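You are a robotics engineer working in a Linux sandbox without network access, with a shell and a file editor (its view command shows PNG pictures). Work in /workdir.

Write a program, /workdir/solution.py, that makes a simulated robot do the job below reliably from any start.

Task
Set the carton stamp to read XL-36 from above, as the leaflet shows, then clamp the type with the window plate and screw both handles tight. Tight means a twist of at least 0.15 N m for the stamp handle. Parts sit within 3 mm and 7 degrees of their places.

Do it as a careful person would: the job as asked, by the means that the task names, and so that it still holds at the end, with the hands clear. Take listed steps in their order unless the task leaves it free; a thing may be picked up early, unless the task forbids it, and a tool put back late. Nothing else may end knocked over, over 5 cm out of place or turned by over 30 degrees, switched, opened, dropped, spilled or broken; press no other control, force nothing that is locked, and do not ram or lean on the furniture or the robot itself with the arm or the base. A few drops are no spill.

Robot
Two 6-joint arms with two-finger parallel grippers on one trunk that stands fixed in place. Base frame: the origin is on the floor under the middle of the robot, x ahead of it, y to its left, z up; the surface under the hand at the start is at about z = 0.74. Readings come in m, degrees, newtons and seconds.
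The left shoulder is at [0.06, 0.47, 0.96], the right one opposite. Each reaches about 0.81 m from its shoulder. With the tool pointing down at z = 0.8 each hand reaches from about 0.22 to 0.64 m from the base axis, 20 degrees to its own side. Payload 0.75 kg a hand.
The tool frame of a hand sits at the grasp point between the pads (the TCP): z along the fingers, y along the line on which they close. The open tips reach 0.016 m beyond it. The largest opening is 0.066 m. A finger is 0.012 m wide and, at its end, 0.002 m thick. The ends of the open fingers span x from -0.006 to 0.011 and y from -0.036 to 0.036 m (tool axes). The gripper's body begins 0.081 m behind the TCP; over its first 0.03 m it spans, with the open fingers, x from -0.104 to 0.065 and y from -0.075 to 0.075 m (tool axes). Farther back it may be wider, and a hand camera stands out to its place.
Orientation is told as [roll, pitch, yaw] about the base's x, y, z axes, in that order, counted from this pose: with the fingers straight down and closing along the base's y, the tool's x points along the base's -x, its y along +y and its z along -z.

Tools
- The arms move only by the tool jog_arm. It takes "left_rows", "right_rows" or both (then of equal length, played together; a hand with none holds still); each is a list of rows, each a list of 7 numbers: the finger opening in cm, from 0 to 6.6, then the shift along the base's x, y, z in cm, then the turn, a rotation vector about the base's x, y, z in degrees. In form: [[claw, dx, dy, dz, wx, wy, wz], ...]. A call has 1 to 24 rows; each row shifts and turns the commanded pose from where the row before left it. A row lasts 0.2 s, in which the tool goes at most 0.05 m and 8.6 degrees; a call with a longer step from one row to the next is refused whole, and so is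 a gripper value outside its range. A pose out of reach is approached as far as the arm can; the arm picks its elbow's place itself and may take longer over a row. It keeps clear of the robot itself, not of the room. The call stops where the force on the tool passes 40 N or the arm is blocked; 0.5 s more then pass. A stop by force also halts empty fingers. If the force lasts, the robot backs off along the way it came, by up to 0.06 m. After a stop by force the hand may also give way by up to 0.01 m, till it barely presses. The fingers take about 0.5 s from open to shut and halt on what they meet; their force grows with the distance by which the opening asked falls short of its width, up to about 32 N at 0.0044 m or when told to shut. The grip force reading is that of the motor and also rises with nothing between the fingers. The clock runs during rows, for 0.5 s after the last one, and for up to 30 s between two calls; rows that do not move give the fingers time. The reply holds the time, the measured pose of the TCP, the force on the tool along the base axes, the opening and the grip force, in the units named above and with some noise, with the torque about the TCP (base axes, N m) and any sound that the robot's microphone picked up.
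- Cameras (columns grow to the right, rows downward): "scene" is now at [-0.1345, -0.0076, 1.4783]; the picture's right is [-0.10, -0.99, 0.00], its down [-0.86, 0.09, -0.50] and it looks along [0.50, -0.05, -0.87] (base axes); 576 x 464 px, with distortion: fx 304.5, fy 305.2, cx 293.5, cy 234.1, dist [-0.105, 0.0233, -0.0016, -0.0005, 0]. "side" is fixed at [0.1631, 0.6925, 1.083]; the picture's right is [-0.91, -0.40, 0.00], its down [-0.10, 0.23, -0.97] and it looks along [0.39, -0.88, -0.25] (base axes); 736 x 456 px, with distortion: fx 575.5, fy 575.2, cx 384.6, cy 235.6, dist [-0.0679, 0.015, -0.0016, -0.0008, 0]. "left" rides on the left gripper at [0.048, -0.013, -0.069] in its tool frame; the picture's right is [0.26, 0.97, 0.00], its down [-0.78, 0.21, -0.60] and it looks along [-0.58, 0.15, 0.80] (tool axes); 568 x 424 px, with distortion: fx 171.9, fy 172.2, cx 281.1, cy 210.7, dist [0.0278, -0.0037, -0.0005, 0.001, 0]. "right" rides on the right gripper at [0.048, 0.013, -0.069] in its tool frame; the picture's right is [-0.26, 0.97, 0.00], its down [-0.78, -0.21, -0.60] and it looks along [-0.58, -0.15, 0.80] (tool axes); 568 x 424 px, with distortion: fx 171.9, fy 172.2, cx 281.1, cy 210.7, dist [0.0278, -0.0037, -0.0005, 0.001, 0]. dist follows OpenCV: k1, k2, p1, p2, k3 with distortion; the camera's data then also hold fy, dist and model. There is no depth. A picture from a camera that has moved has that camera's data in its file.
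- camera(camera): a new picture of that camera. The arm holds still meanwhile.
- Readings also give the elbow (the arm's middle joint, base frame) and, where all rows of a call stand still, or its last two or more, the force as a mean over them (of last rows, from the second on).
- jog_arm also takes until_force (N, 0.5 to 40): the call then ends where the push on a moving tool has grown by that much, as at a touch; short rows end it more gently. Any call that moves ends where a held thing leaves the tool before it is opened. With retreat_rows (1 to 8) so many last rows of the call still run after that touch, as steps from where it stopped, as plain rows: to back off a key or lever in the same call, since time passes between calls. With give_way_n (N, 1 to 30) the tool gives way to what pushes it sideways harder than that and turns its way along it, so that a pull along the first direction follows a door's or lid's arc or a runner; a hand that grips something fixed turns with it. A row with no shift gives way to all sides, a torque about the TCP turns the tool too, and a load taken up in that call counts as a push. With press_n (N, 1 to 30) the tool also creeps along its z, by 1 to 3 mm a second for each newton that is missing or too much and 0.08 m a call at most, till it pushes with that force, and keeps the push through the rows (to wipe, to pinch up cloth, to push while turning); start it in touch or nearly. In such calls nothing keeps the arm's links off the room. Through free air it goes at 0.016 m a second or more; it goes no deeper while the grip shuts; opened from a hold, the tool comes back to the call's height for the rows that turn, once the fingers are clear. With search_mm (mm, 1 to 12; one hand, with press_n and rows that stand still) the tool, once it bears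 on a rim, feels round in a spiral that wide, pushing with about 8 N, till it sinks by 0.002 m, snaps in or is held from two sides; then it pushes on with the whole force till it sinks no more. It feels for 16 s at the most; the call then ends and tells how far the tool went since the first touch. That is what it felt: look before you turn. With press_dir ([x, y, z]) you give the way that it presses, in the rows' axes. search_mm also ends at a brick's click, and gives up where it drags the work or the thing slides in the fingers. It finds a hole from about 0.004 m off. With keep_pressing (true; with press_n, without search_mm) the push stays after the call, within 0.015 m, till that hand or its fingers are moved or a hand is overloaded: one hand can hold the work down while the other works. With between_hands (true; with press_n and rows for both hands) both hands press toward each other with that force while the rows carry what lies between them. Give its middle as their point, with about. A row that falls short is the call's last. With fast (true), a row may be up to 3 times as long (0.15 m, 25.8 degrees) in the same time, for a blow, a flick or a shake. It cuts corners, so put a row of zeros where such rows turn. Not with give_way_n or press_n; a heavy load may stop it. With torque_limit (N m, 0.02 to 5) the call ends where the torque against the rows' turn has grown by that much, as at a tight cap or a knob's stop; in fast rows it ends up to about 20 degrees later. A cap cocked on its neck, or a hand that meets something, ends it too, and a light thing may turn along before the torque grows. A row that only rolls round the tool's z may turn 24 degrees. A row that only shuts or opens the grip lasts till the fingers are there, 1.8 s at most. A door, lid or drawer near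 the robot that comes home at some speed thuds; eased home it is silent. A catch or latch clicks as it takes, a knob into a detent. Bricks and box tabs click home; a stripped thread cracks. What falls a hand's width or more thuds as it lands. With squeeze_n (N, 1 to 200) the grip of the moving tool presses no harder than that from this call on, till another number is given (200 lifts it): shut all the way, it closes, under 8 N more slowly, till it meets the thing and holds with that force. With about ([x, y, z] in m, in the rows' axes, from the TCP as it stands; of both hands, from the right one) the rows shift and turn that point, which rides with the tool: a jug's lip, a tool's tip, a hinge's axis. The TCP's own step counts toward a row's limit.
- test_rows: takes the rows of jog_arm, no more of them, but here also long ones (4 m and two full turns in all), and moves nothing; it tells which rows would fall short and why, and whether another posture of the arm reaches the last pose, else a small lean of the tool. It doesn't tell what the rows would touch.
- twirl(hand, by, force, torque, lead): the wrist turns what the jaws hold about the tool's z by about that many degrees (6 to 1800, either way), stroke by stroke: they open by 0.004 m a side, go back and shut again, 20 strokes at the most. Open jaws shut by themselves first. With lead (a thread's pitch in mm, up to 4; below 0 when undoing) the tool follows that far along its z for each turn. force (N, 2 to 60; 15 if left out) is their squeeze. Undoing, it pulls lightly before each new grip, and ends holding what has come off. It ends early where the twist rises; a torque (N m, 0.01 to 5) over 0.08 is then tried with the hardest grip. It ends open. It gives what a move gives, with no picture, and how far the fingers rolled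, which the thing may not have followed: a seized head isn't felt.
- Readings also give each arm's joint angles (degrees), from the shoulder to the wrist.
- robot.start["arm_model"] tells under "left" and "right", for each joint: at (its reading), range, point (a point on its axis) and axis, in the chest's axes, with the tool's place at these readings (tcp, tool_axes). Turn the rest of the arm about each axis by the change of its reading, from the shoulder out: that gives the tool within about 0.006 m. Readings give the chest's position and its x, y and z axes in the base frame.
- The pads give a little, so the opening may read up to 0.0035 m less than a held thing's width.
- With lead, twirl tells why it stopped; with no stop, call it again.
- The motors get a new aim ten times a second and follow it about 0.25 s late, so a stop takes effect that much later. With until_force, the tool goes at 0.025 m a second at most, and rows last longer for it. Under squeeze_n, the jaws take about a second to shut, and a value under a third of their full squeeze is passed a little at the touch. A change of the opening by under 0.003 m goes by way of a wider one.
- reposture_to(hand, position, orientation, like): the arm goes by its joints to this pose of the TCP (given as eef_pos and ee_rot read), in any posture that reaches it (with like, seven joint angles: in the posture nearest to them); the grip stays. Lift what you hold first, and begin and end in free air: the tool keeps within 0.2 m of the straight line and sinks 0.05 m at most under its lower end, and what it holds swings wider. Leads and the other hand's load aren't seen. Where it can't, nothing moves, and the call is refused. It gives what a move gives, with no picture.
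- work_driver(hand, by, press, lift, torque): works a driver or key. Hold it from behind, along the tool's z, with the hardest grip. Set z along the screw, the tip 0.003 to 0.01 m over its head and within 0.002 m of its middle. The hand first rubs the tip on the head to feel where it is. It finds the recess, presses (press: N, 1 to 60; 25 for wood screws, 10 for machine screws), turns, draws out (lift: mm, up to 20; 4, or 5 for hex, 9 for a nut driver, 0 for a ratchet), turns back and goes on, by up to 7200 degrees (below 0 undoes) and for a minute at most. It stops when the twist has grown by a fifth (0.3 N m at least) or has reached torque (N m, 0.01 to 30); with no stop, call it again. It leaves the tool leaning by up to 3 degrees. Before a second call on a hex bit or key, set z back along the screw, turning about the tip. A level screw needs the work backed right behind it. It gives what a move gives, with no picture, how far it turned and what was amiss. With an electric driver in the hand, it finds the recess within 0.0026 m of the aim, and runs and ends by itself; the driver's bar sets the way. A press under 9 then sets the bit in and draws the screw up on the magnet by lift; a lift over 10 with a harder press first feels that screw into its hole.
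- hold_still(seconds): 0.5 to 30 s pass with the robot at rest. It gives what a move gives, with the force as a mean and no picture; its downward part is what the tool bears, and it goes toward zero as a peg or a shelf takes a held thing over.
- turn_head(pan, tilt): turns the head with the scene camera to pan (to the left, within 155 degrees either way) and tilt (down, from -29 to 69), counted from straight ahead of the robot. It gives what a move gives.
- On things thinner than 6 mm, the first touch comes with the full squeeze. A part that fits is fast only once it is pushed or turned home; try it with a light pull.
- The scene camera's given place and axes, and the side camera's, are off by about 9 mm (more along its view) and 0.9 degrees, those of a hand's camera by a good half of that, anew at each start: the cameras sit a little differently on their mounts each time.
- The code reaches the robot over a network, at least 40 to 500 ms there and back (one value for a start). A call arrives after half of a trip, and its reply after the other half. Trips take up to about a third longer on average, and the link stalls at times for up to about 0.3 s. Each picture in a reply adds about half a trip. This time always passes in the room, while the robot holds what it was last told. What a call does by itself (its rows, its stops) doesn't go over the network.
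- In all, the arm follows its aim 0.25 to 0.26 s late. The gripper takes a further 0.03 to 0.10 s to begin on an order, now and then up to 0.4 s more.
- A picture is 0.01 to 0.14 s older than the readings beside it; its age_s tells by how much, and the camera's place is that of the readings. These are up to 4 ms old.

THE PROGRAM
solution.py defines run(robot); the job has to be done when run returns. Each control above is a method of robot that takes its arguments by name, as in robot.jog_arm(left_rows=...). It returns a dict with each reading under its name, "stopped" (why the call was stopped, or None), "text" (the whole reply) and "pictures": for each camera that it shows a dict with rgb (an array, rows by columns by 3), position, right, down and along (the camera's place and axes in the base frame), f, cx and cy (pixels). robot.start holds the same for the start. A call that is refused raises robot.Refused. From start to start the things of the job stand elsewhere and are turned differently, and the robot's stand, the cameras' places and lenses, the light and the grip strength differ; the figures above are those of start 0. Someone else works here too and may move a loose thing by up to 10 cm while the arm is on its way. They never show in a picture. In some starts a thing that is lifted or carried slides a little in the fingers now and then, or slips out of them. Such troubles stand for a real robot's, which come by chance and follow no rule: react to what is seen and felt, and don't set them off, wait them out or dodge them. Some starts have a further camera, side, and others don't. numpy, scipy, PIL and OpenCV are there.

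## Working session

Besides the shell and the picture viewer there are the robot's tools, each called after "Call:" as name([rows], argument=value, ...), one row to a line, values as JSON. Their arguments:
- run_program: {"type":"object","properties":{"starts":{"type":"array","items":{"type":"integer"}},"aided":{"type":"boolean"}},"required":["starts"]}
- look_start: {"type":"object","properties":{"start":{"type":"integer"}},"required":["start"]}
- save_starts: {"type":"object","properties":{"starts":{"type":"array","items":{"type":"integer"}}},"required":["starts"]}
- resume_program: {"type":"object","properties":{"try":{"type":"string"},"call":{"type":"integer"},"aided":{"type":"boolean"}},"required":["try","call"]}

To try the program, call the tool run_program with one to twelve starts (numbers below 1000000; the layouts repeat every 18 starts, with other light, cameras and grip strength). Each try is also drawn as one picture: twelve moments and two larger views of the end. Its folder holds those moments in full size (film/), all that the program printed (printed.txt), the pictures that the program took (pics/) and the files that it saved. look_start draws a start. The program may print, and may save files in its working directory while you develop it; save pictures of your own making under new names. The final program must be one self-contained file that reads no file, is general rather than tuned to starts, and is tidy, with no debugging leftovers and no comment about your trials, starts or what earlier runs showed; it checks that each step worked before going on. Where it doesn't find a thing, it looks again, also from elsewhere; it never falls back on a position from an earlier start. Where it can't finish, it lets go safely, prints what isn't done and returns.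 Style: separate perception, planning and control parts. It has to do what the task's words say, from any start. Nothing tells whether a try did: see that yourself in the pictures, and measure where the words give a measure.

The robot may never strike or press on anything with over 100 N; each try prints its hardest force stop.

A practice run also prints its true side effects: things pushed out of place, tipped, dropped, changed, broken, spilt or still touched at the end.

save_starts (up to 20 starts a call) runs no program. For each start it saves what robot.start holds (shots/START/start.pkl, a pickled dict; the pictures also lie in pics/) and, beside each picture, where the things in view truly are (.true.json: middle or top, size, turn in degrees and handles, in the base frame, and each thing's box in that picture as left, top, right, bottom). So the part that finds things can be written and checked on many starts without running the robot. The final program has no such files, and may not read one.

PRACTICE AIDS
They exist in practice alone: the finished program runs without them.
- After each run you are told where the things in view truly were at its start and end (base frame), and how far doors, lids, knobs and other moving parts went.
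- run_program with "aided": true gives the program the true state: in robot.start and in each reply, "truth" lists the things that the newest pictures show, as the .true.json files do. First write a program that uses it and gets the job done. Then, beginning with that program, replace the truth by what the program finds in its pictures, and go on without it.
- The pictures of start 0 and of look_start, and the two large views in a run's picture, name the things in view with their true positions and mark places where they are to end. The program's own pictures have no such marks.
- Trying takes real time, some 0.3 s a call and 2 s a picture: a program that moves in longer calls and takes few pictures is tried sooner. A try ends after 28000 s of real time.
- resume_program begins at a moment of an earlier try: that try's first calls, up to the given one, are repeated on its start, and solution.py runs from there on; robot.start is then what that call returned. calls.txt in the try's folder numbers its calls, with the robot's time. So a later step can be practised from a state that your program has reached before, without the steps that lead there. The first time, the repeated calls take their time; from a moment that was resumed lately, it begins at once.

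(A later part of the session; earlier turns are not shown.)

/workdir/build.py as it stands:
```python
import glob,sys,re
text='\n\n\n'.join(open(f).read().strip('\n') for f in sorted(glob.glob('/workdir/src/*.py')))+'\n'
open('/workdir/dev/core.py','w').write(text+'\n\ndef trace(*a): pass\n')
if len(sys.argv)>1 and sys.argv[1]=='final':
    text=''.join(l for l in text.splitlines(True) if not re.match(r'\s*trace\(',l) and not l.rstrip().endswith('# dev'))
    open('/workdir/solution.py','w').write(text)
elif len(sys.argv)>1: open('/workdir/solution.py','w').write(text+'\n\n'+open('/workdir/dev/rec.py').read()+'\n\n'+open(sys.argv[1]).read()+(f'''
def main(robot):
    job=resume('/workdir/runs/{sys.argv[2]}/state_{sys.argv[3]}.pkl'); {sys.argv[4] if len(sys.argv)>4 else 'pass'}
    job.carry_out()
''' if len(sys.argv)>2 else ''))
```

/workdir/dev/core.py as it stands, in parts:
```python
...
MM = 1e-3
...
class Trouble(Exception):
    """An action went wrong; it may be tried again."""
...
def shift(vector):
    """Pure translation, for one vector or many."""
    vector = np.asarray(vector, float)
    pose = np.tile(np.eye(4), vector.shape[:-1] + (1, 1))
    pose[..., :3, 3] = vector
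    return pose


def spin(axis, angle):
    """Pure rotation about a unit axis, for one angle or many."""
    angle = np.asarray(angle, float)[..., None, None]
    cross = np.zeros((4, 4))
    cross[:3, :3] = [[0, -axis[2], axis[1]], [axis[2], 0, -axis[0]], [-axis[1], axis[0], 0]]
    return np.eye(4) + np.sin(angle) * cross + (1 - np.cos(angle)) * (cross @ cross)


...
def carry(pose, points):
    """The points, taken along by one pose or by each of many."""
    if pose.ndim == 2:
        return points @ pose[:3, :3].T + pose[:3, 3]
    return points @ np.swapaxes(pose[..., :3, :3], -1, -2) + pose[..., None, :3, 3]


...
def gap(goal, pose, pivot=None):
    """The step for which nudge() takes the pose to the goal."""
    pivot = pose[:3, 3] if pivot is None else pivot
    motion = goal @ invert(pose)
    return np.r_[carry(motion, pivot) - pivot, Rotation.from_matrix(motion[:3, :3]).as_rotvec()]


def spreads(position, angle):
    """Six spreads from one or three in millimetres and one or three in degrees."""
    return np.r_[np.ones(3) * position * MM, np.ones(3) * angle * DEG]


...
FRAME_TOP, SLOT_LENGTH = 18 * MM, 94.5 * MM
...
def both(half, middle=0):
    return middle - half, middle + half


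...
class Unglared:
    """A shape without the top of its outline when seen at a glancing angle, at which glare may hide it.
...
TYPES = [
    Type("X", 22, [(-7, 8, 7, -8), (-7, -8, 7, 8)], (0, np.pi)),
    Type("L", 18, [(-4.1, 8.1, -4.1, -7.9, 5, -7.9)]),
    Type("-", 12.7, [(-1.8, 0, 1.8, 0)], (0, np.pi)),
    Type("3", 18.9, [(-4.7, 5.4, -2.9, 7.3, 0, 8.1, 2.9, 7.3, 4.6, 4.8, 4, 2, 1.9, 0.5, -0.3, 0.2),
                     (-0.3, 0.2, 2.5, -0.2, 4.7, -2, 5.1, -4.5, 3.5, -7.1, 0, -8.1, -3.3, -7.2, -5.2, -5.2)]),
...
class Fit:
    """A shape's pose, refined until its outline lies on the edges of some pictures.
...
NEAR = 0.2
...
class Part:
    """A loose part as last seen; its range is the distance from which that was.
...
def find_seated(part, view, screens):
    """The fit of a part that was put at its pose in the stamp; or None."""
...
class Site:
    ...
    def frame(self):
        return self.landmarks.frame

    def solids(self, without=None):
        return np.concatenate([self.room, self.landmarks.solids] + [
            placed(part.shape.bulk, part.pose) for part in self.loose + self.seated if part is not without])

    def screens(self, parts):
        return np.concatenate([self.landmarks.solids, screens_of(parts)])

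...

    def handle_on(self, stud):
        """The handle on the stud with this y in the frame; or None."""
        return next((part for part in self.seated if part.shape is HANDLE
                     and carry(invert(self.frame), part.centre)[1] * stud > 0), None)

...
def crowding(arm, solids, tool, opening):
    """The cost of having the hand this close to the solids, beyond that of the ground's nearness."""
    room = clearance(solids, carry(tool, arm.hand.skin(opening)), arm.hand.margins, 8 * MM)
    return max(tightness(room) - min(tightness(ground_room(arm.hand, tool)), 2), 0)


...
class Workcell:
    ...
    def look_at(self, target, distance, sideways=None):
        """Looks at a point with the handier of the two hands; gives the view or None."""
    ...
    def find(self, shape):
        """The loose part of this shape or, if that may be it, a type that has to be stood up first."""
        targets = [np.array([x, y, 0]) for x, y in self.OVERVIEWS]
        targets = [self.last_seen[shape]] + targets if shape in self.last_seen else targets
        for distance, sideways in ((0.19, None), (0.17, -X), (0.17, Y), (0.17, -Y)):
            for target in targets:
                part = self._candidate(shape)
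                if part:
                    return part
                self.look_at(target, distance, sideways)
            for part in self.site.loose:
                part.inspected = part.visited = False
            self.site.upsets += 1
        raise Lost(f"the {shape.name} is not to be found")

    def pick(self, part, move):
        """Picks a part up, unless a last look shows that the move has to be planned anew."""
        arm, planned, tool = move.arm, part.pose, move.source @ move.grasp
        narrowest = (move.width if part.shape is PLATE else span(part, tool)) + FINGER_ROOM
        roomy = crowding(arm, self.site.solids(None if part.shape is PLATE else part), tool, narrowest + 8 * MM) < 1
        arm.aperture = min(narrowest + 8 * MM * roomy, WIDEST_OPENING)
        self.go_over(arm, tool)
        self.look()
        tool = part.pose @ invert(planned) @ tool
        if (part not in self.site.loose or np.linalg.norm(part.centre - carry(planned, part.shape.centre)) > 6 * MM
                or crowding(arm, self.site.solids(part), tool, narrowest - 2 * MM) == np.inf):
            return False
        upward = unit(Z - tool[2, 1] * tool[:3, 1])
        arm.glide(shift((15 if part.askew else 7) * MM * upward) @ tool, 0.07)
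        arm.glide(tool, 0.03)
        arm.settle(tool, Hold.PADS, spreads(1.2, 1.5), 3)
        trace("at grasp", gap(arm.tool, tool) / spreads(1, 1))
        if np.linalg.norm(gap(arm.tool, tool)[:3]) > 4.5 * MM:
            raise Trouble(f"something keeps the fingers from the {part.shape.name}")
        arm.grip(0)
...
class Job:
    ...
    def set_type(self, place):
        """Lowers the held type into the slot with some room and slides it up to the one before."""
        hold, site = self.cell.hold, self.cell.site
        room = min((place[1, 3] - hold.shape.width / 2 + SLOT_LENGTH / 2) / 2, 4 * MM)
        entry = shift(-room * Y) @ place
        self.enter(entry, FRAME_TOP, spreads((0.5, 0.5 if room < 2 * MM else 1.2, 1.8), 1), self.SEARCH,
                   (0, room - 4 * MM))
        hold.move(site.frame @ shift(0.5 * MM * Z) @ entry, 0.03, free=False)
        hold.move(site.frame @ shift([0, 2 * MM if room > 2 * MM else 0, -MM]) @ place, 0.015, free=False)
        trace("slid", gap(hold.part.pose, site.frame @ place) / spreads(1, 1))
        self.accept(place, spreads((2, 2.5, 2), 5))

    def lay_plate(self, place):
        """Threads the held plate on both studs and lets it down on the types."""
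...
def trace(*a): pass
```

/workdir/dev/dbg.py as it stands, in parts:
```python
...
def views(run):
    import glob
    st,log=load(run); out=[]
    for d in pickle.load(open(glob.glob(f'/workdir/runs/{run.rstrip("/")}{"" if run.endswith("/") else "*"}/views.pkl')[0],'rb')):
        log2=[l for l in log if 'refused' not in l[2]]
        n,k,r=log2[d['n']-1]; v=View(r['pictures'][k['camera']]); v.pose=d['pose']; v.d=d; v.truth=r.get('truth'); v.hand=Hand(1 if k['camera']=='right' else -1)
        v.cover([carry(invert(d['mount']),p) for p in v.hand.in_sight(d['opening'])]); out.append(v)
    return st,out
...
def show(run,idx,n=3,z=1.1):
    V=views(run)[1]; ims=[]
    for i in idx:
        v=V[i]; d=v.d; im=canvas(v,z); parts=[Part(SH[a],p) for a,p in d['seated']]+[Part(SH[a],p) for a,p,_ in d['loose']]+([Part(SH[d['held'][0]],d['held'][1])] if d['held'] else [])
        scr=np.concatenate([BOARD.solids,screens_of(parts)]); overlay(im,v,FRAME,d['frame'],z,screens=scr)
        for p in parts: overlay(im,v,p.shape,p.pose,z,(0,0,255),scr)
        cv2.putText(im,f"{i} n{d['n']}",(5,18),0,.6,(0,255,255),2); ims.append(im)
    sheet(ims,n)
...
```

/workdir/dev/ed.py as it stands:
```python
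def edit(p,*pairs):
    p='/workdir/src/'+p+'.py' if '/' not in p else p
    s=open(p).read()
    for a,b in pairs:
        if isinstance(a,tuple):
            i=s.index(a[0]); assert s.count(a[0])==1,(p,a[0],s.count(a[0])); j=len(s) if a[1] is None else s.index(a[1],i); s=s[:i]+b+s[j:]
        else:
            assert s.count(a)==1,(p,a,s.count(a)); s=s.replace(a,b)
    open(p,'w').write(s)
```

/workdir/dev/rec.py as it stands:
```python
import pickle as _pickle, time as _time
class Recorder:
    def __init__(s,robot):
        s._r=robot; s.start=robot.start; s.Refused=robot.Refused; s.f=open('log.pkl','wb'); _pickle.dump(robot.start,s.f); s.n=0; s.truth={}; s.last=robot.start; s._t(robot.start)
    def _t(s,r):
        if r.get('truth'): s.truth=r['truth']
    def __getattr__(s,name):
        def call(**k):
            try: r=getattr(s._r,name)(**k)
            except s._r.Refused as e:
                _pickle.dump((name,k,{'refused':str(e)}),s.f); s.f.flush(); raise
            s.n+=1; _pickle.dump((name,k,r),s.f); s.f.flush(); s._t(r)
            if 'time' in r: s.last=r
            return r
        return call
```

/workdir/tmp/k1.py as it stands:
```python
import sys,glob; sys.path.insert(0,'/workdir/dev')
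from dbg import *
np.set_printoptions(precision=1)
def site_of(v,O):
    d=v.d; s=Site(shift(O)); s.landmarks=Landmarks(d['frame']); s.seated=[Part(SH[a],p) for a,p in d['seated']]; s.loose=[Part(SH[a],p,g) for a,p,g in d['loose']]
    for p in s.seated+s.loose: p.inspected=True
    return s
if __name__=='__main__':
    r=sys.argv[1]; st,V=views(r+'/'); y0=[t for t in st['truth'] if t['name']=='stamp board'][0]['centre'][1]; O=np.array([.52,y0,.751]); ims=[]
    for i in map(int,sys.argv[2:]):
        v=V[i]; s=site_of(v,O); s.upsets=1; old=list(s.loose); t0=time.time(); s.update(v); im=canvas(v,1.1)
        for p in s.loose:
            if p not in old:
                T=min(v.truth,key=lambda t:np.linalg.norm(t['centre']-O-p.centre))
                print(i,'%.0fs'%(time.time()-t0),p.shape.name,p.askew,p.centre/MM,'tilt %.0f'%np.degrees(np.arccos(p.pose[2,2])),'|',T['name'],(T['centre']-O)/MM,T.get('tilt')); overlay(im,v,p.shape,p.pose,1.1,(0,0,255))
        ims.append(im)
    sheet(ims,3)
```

```bash
cd /workdir; cat > tmp/k8.py <<'E'
import sys,glob; sys.path.insert(0,'/workdir/dev'); sys.path.insert(0,'/workdir/tmp')
from dbg import *
from k1 import site_of
def trial(v,shape,place,s):
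    part=Part(shape,s.frame@shift(-4*MM*Y)@place)
    fits=[Fit(Unglared(part.shape), shift(step * Y) @ part.pose, [v], spreads((1, 3, 1), 1.2),(4, 3, 2, 1.5), s.screens(s.seated), part.centre, part.pose) for step in (0,) + both(3 * MM)]
    b=max(fits,key=lambda f:f.merit); return b,part
PL=[]; edge=SLOT_LENGTH/2
for shape in TYPES:
    PL.append(shift((edge - shape.width / 2) * Y) @ spin(Z, -np.pi / 2)); edge -= shape.width + 0.15 * MM
if __name__=='__main__':
  out=[]
  for d in sorted(glob.glob('runs/'+sys.argv[1]+'*')):
    r=d.split('/')[1]; st,V=views(r+'/')
    for i,v in enumerate(V):
        k=len(v.d['seated'])
        if k>4 or v.d['held'] or np.linalg.norm(v.eye)>.2: continue
        s=site_of(v,np.zeros(3)); b,part=trial(v,TYPES[k],PL[k],s); out.append((round(b.share,2),b.matched,r[4:],i,k))
  out.sort(); print(len(out)); print([o for o in out if o[1]>12][-14:])
E
python tmp/k8.py 033 & python tmp/k8.py 034; wait; python tmp/k8.py 032_start312
```

```text
146
[(np.float64(0.29), np.float64(20.256273033642614), 'start423', 6, 1), (np.float64(0.29), np.float64(22.398882844994535), 'start418', 12, 1), (np.float64(0.3), np.float64(13.812295633223567), 'start414', 15, 2), (np.float64(0.31), np.float64(15.889022834744788), 'start422', 27, 2), (np.float64(0.31), np.float64(28.647871783318784), 'start423', 10, 1), (np.float64(0.31), np.float64(29.682174948143494), 'start419', 15, 1), (np.float64(0.32), np.float64(25.492558231377604), 'start418', 10, 1), (np.float64(0.33), np.float64(16.717337723136453), 'start423', 14, 2), (np.float64(0.33), np.float64(26.762412632126367), 'start419', 34, 2), (np.float64(0.34), np.float64(23.311511355072437), 'start414', 17, 2), (np.float64(0.34), np.float64(23.542521187255645), 'start421', 21, 2), (np.float64(0.34), np.float64(24.95465219284572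), 'start419', 43, 4), (np.float64(0.35), np.float64(25.81172192485679), 'start421', 11, 2), (np.float64(0.38), np.float64(15.819959847248194), 'start421', 18, 2)]
146
[(np.float64(0.31), np.float64(16.39671813393148), 'start405', 6, 1), (np.float64(0.31), np.float64(37.89515428828215), 'start408', 7, 1), (np.float64(0.31), np.float64(41.62767630230297), 'start404', 35, 3), (np.float64(0.32), np.float64(15.758202080788049), 'start408', 15, 2), (np.float64(0.32), np.float64(18.207966655845134), 'start406', 27, 2), (np.float64(0.32), np.float64(21.931706820600393), 'start400', 5, 1), (np.float64(0.32), np.float64(44.50328868544406), 'start411', 23, 3), (np.float64(0.33), np.float64(26.42074016683528), 'start400', 11, 1), (np.float64(0.34), np.float64(24.06385906349809), 'start403', 16, 2), (np.float64(0.35), np.float64(27.78363398524939), 'start400', 9, 1), (np.float64(0.37), np.float64(31.277554625521933), 'start408', 6, 1), (np.float64(0.37), np.float64(31.595246253426986), 'start408', 10, 1), (np.float64(0.41), np.float64(16.79414976638997), 'start403', 23, 2), (np.float64(0.43), np.float64(29.23435743999367), 'start406', 29, 2)]
11
[(np.float64(0.14), np.float64(21.507750072841834), 'start312', 0, 0), (np.float64(0.26), np.float64(24.077010414589815), 'start312', 6, 0), (np.float64(0.27), np.float64(26.561854558555563), 'start312', 52, 0), (np.float64(0.27), np.float64(27.1245000448914), 'start312', 53, 0), (np.float64(0.28), np.float64(27.17309070736535), 'start312', 36, 0), (np.float64(0.29), np.float64(30.193634000977067), 'start312', 24, 0), (np.float64(0.31), np.float64(13.515750045939651), 'start312', 8, 0), (np.float64(0.36), np.float64(27.68196161859114), 'start312', 55, 0), (np.float64(0.37), np.float64(19.892196584799528), 'start312', 23, 0), (np.float64(0.38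), np.float64(28.76603621902947), 'start312', 21, 0)]
```

```bash
cd /workdir; cat > tmp/q.py <<'E'
import sys; sys.path.insert(0,'/workdir/dev')
from dbg import *
st,V=views('032_start312/')
print([t for t in V[8].truth if 'letter x' in t['name'] or 'frame' in t['name']])
show('032_start312/',[8,21,23],3,1.1)
E
python tmp/q.py
```

```text
[{'name': 'letter x type', 'centre': [0.52, 0.005, 0.767], 'size': [0.022, 0.032, 0.032], 'yaw': 90.0, 'tilt': 0, 'foot_top_z': [0.751, 0.783]}, {'name': 'stamp frame', 'centre': [0.52, -0.02, 0.775], 'size': [0.18, 0.054, 0.049], 'yaw': -90.0, 'tilt': 0, 'foot_top_z': [0.751, 0.8]}]
```

View /workdir/tmp/a.png

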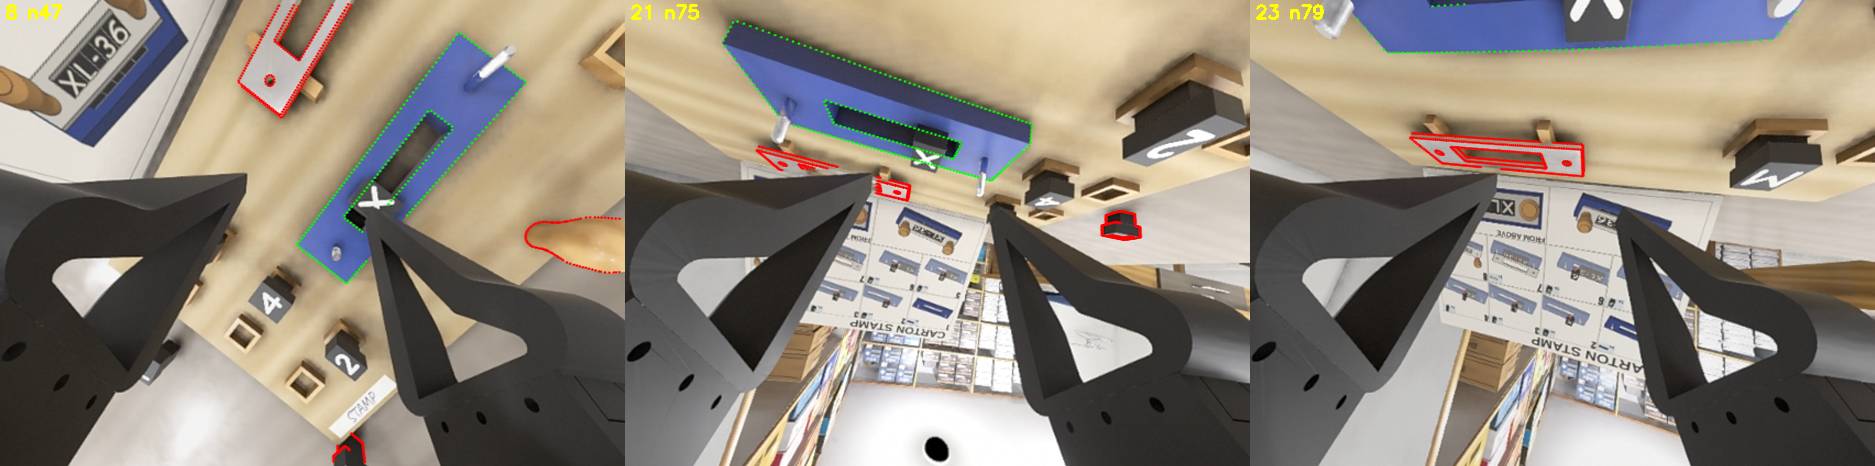

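```bash
cd /workdir; cat > tmp/e.py <<'E'
import sys; sys.path.insert(0,'/workdir/dev')
from ed import edit
edit('d_parts',
('''    def handle_on(self, stud):''','''    def search_slot(self, shape, view):
        """Adds a type that has fallen into the free part of the slot, where only its edges give it away."""
        free = SLOT_LENGTH - shape.width - sum(part.shape.width for part in self.seated)
        poses = [self.frame @ shift((y + (shape.width - SLOT_LENGTH) / 2) * Y) @ spin(Z, yaw)
                 for y in np.arange(free, -3 * MM, -8 * MM) for yaw in both(np.pi / 2)]
        fits = [find_seated(Part(shape, pose), view, self.screens(self.seated + self.loose)) for pose in poses]
        best = max((fit for fit in fits if fit and fit.share > 0.7 and fit.matched > 30),
                   key=lambda fit: fit.merit, default=None)
        if best:
            self.loose.append(Part(shape, best.pose, NEAR))
            self.loose[-1].inspected = self.loose[-1].visited = True

    def handle_on(self, stud):'''))
edit('h_workcell',
('''                self.look_at(target, distance, sideways)
''','''                view = self.look_at(target, distance, sideways)
                if view and self.site.upsets and shape in TYPES:
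                    self.site.search_slot(shape, view)
'''),
('''        if (part not in self.site.loose or np.linalg.norm(part.centre - carry(planned, part.shape.centre)) > 6 * MM
                or crowding(arm, self.site.solids(part), tool, narrowest - 2 * MM) == np.inf):
''','''        if (part not in self.site.loose or np.linalg.norm(part.centre - carry(planned, part.shape.centre)) > 6 * MM
                or min(crowding(arm, self.site.solids(part), tool, narrowest - less) for less in (0, 2 * MM)) == np.inf):
'''))
edit('i_job',
('''        """Lowers the held type into the slot with some room and slides it up to the one before."""
''','''        """Lowers the held type into the slot with some room and slides it up to the one before.

        It goes down along the near wall, because a soft arm that is held back drifts outward.
        """
'''),
('''shift(0.5 * MM * Z) @ entry, 0.03, free=False)''','''shift([-0.8 * MM, 0, 0.5 * MM]) @ entry, 0.03, free=False)'''),
('''        trace("slid", gap(hold.part.pose, site.frame @ place) / spreads(1, 1))
''','''        trace("slid", gap(hold.part.pose, site.frame @ place) / spreads(1, 1))
        if (abs(gap(hold.part.pose, site.frame @ place)[:3]) > np.array([3.5, 8, 10]) * MM).any():
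            raise Trouble(f"the {hold.shape.name} sticks in the slot")
'''))
E
python tmp/e.py; python build.py; cat > tmp/q.py <<'E'
import sys,glob; sys.path.insert(0,'/workdir/dev'); sys.path.insert(0,'/workdir/tmp')
from dbg import *
from k1 import site_of
st,V=views('032_start312/')
for i,v in enumerate(V[:40]):
    if v.d['held']: continue
    s=site_of(v,np.zeros(3)); n=len(s.loose); t=time.time(); s.search_slot(TYPES[0],v)
    if len(s.loose)>n: print(i,'%.1fs'%(time.time()-t),s.loose[-1].centre/MM,v.eye/MM)
fp=0;N=0
for d in sorted(glob.glob('runs/035*'))[1:7]:
    r=d.split('/')[1]; st,V=views(r+'/')
    for i,v in enumerate(V):
        k=len(v.d['seated'])
        if k>4 or v.d['held'] or np.linalg.norm(v.eye)>.26: continue
        s=site_of(v,np.zeros(3)); n=len(s.loose); s.search_slot(TYPES[k],v); N+=1
        if len(s.loose)>n: print('FP',r,i,k,s.loose[-1].centre/MM)
print(N)
E
python tmp/q.py
```

```text
6 1.1s [-0.3 25.  15.5] [ -9.1  61.  188.4]
8 1.1s [-0.4 25.2 15.9] [ 23.4  42.2 174.4]
17 1.2s [ 0.1 24.8 16.2] [-246.3   -5.6  186.3]
19 0.2s [-0.1 24.7 15.9] [-113.3  108.2  171.4]
21 1.1s [ 0.5 25.  16. ] [-127.    21.3  114.2]
23 0.5s [ 0.2 24.8 14.9] [-38.3  35.6 117.5]
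24 1.1s [-0.2 25.1 15.6] [-19.1  41.6 172.1]
36 1.0s [-0.3 25.1 15.7] [ -9.9  43.4 178.5]
37 1.1s [-0.3 24.3 15.9] [  3.5 168.9 160.8]
100
```

```bash
cd /workdir; awk 'length>120 && !/trace\(/' src/*.py; cat build.py; python build.py dev/t.py runs/035_start424 88 'job.cell.site.upsets=1'; tail -8 solution.py
```

```text
                or min(crowding(arm, self.site.solids(part), tool, narrowest - less) for less in (0, 2 * MM)) == np.inf):
import glob,sys,re
text='\n\n\n'.join(open(f).read().strip('\n') for f in sorted(glob.glob('/workdir/src/*.py')))+'\n'
open('/workdir/dev/core.py','w').write(text+'\n\ndef trace(*a): pass\n')
if len(sys.argv)>1 and sys.argv[1]=='final':
    text=''.join(l for l in text.splitlines(True) if not re.match(r'\s*trace\(',l) and not l.rstrip().endswith('# dev'))
    open('/workdir/solution.py','w').write(text)
elif len(sys.argv)>1: open('/workdir/solution.py','w').write(text+'\n\n'+open('/workdir/dev/rec.py').read()+'\n\n'+open(sys.argv[1]).read()+(f'''
def main(robot):
    job=resume('/workdir/runs/{sys.argv[2]}/state_{sys.argv[3]}.pkl'); {sys.argv[4] if len(sys.argv)>4 else 'pass'}
    job.carry_out()
''' if len(sys.argv)>2 else ''))
    try: (main if 'main' in globals() else _run)(_R)
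    except Exception: print(_tb.format_exc()[-900:]); print(_tb.format_exc(),file=_F,flush=True)
    L=open('trace.txt').read().splitlines()
    print('calls',_R.n,'sim',_R.last['time'],'real %.0f'%(_time.time()-_t0),'mishaps',[l[11:70] for l in L if ' mishap ' in l])

def main(robot):
    job=resume('/workdir/runs/runs/035_start424/state_88.pkl'); job.cell.site.upsets=1
    job.carry_out()
```

```bash
cd /workdir; cat > tmp/e.py <<'E'
import sys; sys.path.insert(0,'/workdir/dev')
from ed import edit
edit('h_workcell',
('''        if (part not in self.site.loose or np.linalg.norm(part.centre - carry(planned, part.shape.centre)) > 6 * MM
                or min(crowding(arm, self.site.solids(part), tool, narrowest - less) for less in (0, 2 * MM)) == np.inf):
            return False
''','''        moved = np.linalg.norm(part.centre - carry(planned, part.shape.centre)) > 6 * MM
        cramped = all(crowding(arm, self.site.solids(part), tool, narrowest - less) == np.inf for less in (0, 2 * MM))
        if moved or cramped or part not in self.site.loose:
            return False
'''))
E
python tmp/e.py; awk 'length>120 && !/trace\(/' src/*.py;  python build.py dev/t.py 035_start424 88 'job.cell.site.upsets=1'
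```

```text
(no output)
```

Call:
resume_program(try="035_start424", call=88, aided=true)

```text
start 424: the program ran to its end; ended at 1442 s after 539 calls; force stops 0; side effects: none; picture: runs/036_start424/film.png
truly, at the start (base frame, m): letter x type middle [0.39, -0.16, 0.767], turned 85.0 degrees; letter l type middle [0.456, 0.272, 0.749], turned 22.0 degrees; dash type middle [0.62, 0.051, 0.767], turned -6.0 degrees; figure three type middle [0.458, 0.026, 0.767], turned -47.0 degrees; figure six type middle [0.421, -0.079, 0.767], turned -62.0 degrees; window plate middle [0.64, -0.09, 0.763], turned -90.0 degrees; stamp handle middle [0.472, -0.316, 0.764], turned -30.0 degrees; stamp handle middle [0.574, -0.291, 0.764], turned 68.0 degrees; figure two type middle [0.455, 0.12, 0.767], turned -90.0 degrees; stamp frame middle [0.52, -0.02, 0.775], turned -90.0 degrees; figure four type middle [0.535, 0.12, 0.767], turned -90.0 degrees; stamp board middle [0.54, -0.02, 0.75], turned -90.0 degrees; letter m type middle [0.615, 0.12, 0.767], turned -90.0 degrees
truly, at the end (base frame, m): letter x type middle [0.523, 0.016, 0.767], turned -91.0 degrees; letter l type middle [0.522, -0.004, 0.767], turned -91.0 degrees; dash type middle [0.522, -0.019, 0.767], turned -91.0 degrees; figure three type middle [0.522, -0.035, 0.767], turned -91.0 degrees; figure six type middle [0.522, -0.055, 0.767], turned -91.0 degrees; window plate middle [0.523, -0.02, 0.785], turned -91.0 degrees; stamp handle middle [0.521, -0.09, 0.812], turned 70.0 degrees; stamp handle middle [0.523, 0.05, 0.812], turned 161.0 degrees; figure two type middle [0.457, 0.12, 0.767], turned -90.0 degrees
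calls 539 sim 1441.5 real 1271 mishaps ['mishap the handle sits badly in the fingers']
```

```bash
cd /workdir; grep -v " look " runs/036_start424/trace.txt | head -60 | cut -c1-120; grep -B8 -A8 mishap runs/036_start424/trace.txt | cut -c1-120
```

```text
   0   209 step setting the type L
   2   211 seated L 0.58/17 [-0.5  0.1  0.  -0.4 -0.2  0.1]
   2   211 seated L 0.63/22 [-1.5  0.1 -0.1 -0.3 -0.6  0.1]
   2   211 seated L 0.22/8 [-0.6  0.2 -0.  -0.1 -0.2  0. ]
   2   211 seated L 0.36/15 [-0.9  2.2 -0.1 -0.1 -0.3 -0. ]
   2   211 seated L 0.19/9 [-0.7  2.  -0.  -0.1 -0.3  0.2]
   2   211 seated L 0.24/13 [ 1.1 -4.4  0.   0.2  0.4  0.1]
   2   211 seated L 0.15/8 [ 0.   3.4  0.  -0.1  0.  -0. ]
   2   211 seated L 0.21/11 [ 1.1  3.4  0.1 -0.1  0.4 -0.1]
   2   211 seated L 0.05/2 [ 0.1  2.1  0.  -0.1  0.  -0.1]
   2   211 seated L 0.14/7 [ 1.2  1.9  0.1 -0.1  0.5 -0.2]
   2   211 seated L 0.05/2 [-0.   2.1  0.   0.   0.  -0. ]
   2   211 seated L 0.10/5 [ 1.  -0.1  0.1 -0.   0.4 -0. ]
   2   211 seated L 0.14/7 [-0.  -3.8  0.1  0.2  0.   0.1]
   2   211 seated L 0.20/10 [ 1.  -3.8  0.2  0.1  0.4  0.1]
   2   211 seated L 0.14/7 [-0.1  4.  -0.1 -0.2  0.   0. ]
   2   211 seated L 0.20/10 [ 1.   4.   0.  -0.2  0.4 -0.1]
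   4   217 move L right False [-4.7 15.1 26. ] False [-70. -15.   0.]
  11   240 at grasp [-0.   1.   1.5 -0.1 -0.4 -0. ]
  12   241 gripped 30.7 32.0
  15   247 held L 0.98/81 0.98/81 [-0.3 -0.4  1.2  0.6 -0.2  0.3] False
  17   252 set down [ 2.   1.2  1.   0.3 -0.2  0. ]
  21   259 move L right True [-69.1 -14.3  15.9] True [ 0.  16.1  0. ]
  26   277 at grasp [-1.1 -0.7 -0.1 -0.1 -0.   0.2]
  27   278 gripped 30.7 32.0
  31   292 held L 0.94/76 0.94/76 [-0.5 -0.6  1.2 -0.1 -0.2 -0.2] False
  33   295 held L 0.93/76 0.93/76 [ 0.  -0.4  0.5  0.1  0.3 -0.3] False
  35   299 aligned [ 0.1 -0.  -1.6  0.2  0.2 -0.2]
  36   301 lowered [-0.2 -0.1 -4.1 -0.  -0.3  0.4]
  37   301 held L 0.97/79 0.97/79 [ 0.  -0.4  0.5 -0.1  0.1 -0.2] False
  37   301 foot -3.7
  39   306 slid [-0.3  0.9  0.3  0.1  0.1  0.2]
  42   309 seated L 0.99/67 [ 0.2 -0.1 -0.2  0.1  0.  -0.2]
  42   309 step setting the type -
  42   309 move - left False [100.7  71.3  15.8] True [-70. -15.   0.]
  51   332 at grasp [-0.3 -0.8  1.5 -0.   0.7 -0.2]
  52   334 gripped 30.7 32.0
  56   346 held - 0.99/48 0.99/48 [ 2.2  0.3  0.6  0.2 -0.4 -0.2] False
  58   352 set down [-2.3  2.2 -2.3  0.4  0.4 -0.4]
  60   355 move - right True [-72.2 -12.9  16. ] True [0.  0.6 0. ]
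  65   368 move - right True [-72.6 -13.4  16. ] True [0.  0.6 0. ]
  69   376 at grasp [-0.2 -0.9 -0.3 -0.3  0.  -0.1]
  70   378 gripped 30.7 32.0
  73   382 held - 0.97/48 0.97/48 [ 0.4 -0.4  0.9 -0.3 -0.1  0.7] False
  75   386 held - 0.96/50 0.96/50 [ 1.1 -0.3  0.2  0.2 -0.1 -0.6] False
  77   389 aligned [-0.  -1.1 -1.9 -0.2  0.4 -0.1]
  78   392 lowered [-0.4  0.1 -5.6  0.   0.3 -0.2]
  79   392 held - 0.94/50 0.94/50 [ 1.4 -0.2 -0.1 -0.2 -0.1  0.2] False
  79   392 foot -5.0
  81   396 slid [-0.1  0.9  0.8 -0.3  0.3 -0. ]
  84   400 seated - 0.96/46 [ 0.2  0.   0.1 -0.   0.1  0.1]
  84   400 step setting the type 3
  84   400 move 3 left False [-62.3  46.4  14.9] True [-70.  30.   0.]
  91   417 at grasp [-1.3  0.4  0.5 -0.1  0.5 -0.3]
  92   419 gripped 30.7 32.0
  95   424 held 3 0.95/89 0.95/89 [-0.3  0.1 -0.4  0.1 -0.1 -0.3] False
  97   430 set down [ 2.8 -3.4  0.9 -0.3 -0.2  0. ]
  99   434 move 3 right True [-67.3  26.6  16. ] True [  0.  -15.4   0. ]
 104   445 move 3 right True [-67.8  26.4  15.9] True [  0.  -15.4   0. ]
 109   455 at grasp [-0.2 -0.9 -0.7 -0.4  0.3  0. ]
 184   586 step fitting the left handle
 186   590 look 42 r True [ 0.4 -0.4  0.5  0.1  0.1  0. ]
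 186   590 move handle right True [ -48.3 -296.6   13.5] True [ 0. 70. 43.]
 189   600 look 43 r False [-0.  0.  0.  0.  0.  0.]
 191   605 at grasp [-0.1  0.7  0.2  0.2 -0.3  0.1]
 192   606 gripped 29.9 32.0
 196   616 look 44 r True [-0.4  0.4 -0.2 -0.  -0.1 -0.1]
 196   616 held handle 0.94/41 0.94/41 [ 1.5 -0.1  0.7 -0.1  0.3  0. ] False
 196   616 mishap the handle sits badly in the fingers
 199   622 look 45 r True [ 0.  -0.4  0.5 -0.   0.   0. ]
 199   622 held handle 0.95/43 0.95/43 [ 2.   0.   0.8 -0.1  0.3  0.1] False
 201   628 set down [ 1.7  3.3  1.8  0.6 -0.1 -0.1]
 204   632 look 46 r True [ 0.  -0.1  0.4 -0.   0.   0. ]
 204   632 seated handle 0.00/0 [0. 0. 0. 0. 0. 0.]
 206   636 look 47 r True [-0.2 -0.2 -0.1 -0.   0.1 -0.1]
 206   636 seated handle 0.24/13 [ 0.2 -1.2  0.4 -0.  -0.   0. ]
 208   640 look 48 r True [ 0.7  0.1  0.3 -0.   0.1 -0. ]
```

```bash
cd /workdir; ls runs/033_start401/film; python -c "
import cv2
im=cv2.imread('runs/033_start401/film.png'); print(im.shape)"; cat start0/pics/000_scene.json | head -30; ls start0 start0/pics shots/0 shots/0/pics
```

```text
00_0s.png
01_52s.png
02_85s.png
03_134s.png
04_186s.png
05_258s.png
06_366s.png
07_507s.png
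08_704s.png
09_829s.png
10_975s.png
11_1115s.png
(1000, 1280, 3)
{"position": [-0.1345, -0.0076, 1.4783], "right": [-0.1043, -0.9945, 0.0], "down": [-0.8624, 0.0905, -0.4981], "along": [0.4954, -0.052, -0.8671], "f": 304.5, "cx": 293.5, "cy": 234.1, "fy": 305.2, "dist": [-0.105, 0.0233, -0.0016, -0.0005, 0], "model": "radial", "age_s": 0.041}shots/0:
pics
start.pkl

shots/0/pics:
000_left.json
000_left.png
000_left.true.json
000_right.json
000_right.png
000_right.true.json
000_scene.json
000_scene.png
000_scene.true.json
000_side.json
000_side.png
000_side.true.json

start0:
pics

start0/pics:
000_left.json
000_left.png
000_right.json
000_right.png
000_scene.json
000_scene.png
000_side.json
000_side.png
```

View /workdir/runs/033_start401/film.png

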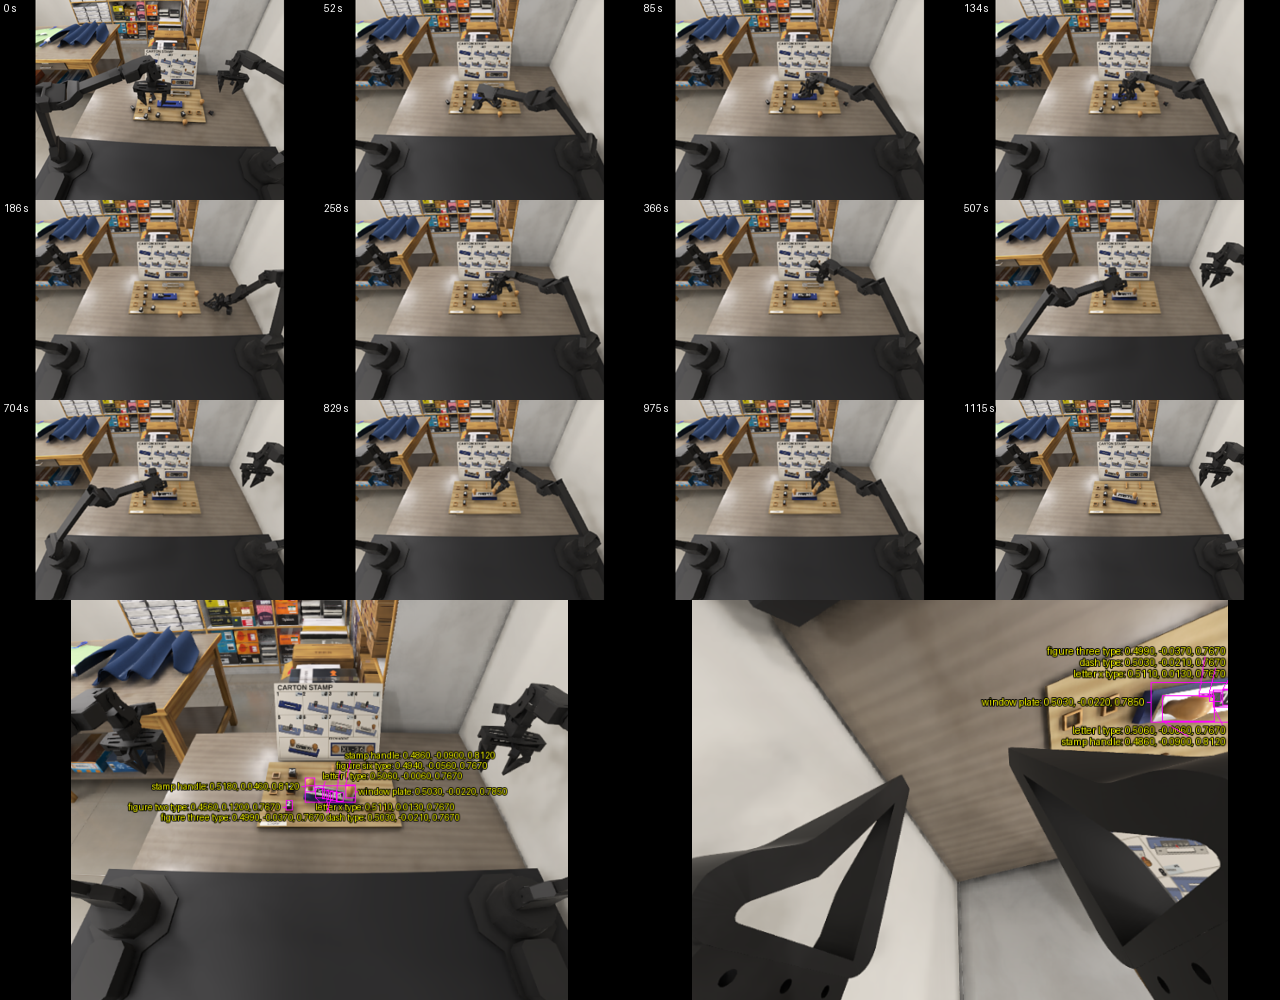

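```bash
cd /workdir; python build.py dev/t.py; rm -rf tmp/src_037; cp -r src tmp/src_037
```

```text
(no output)
```

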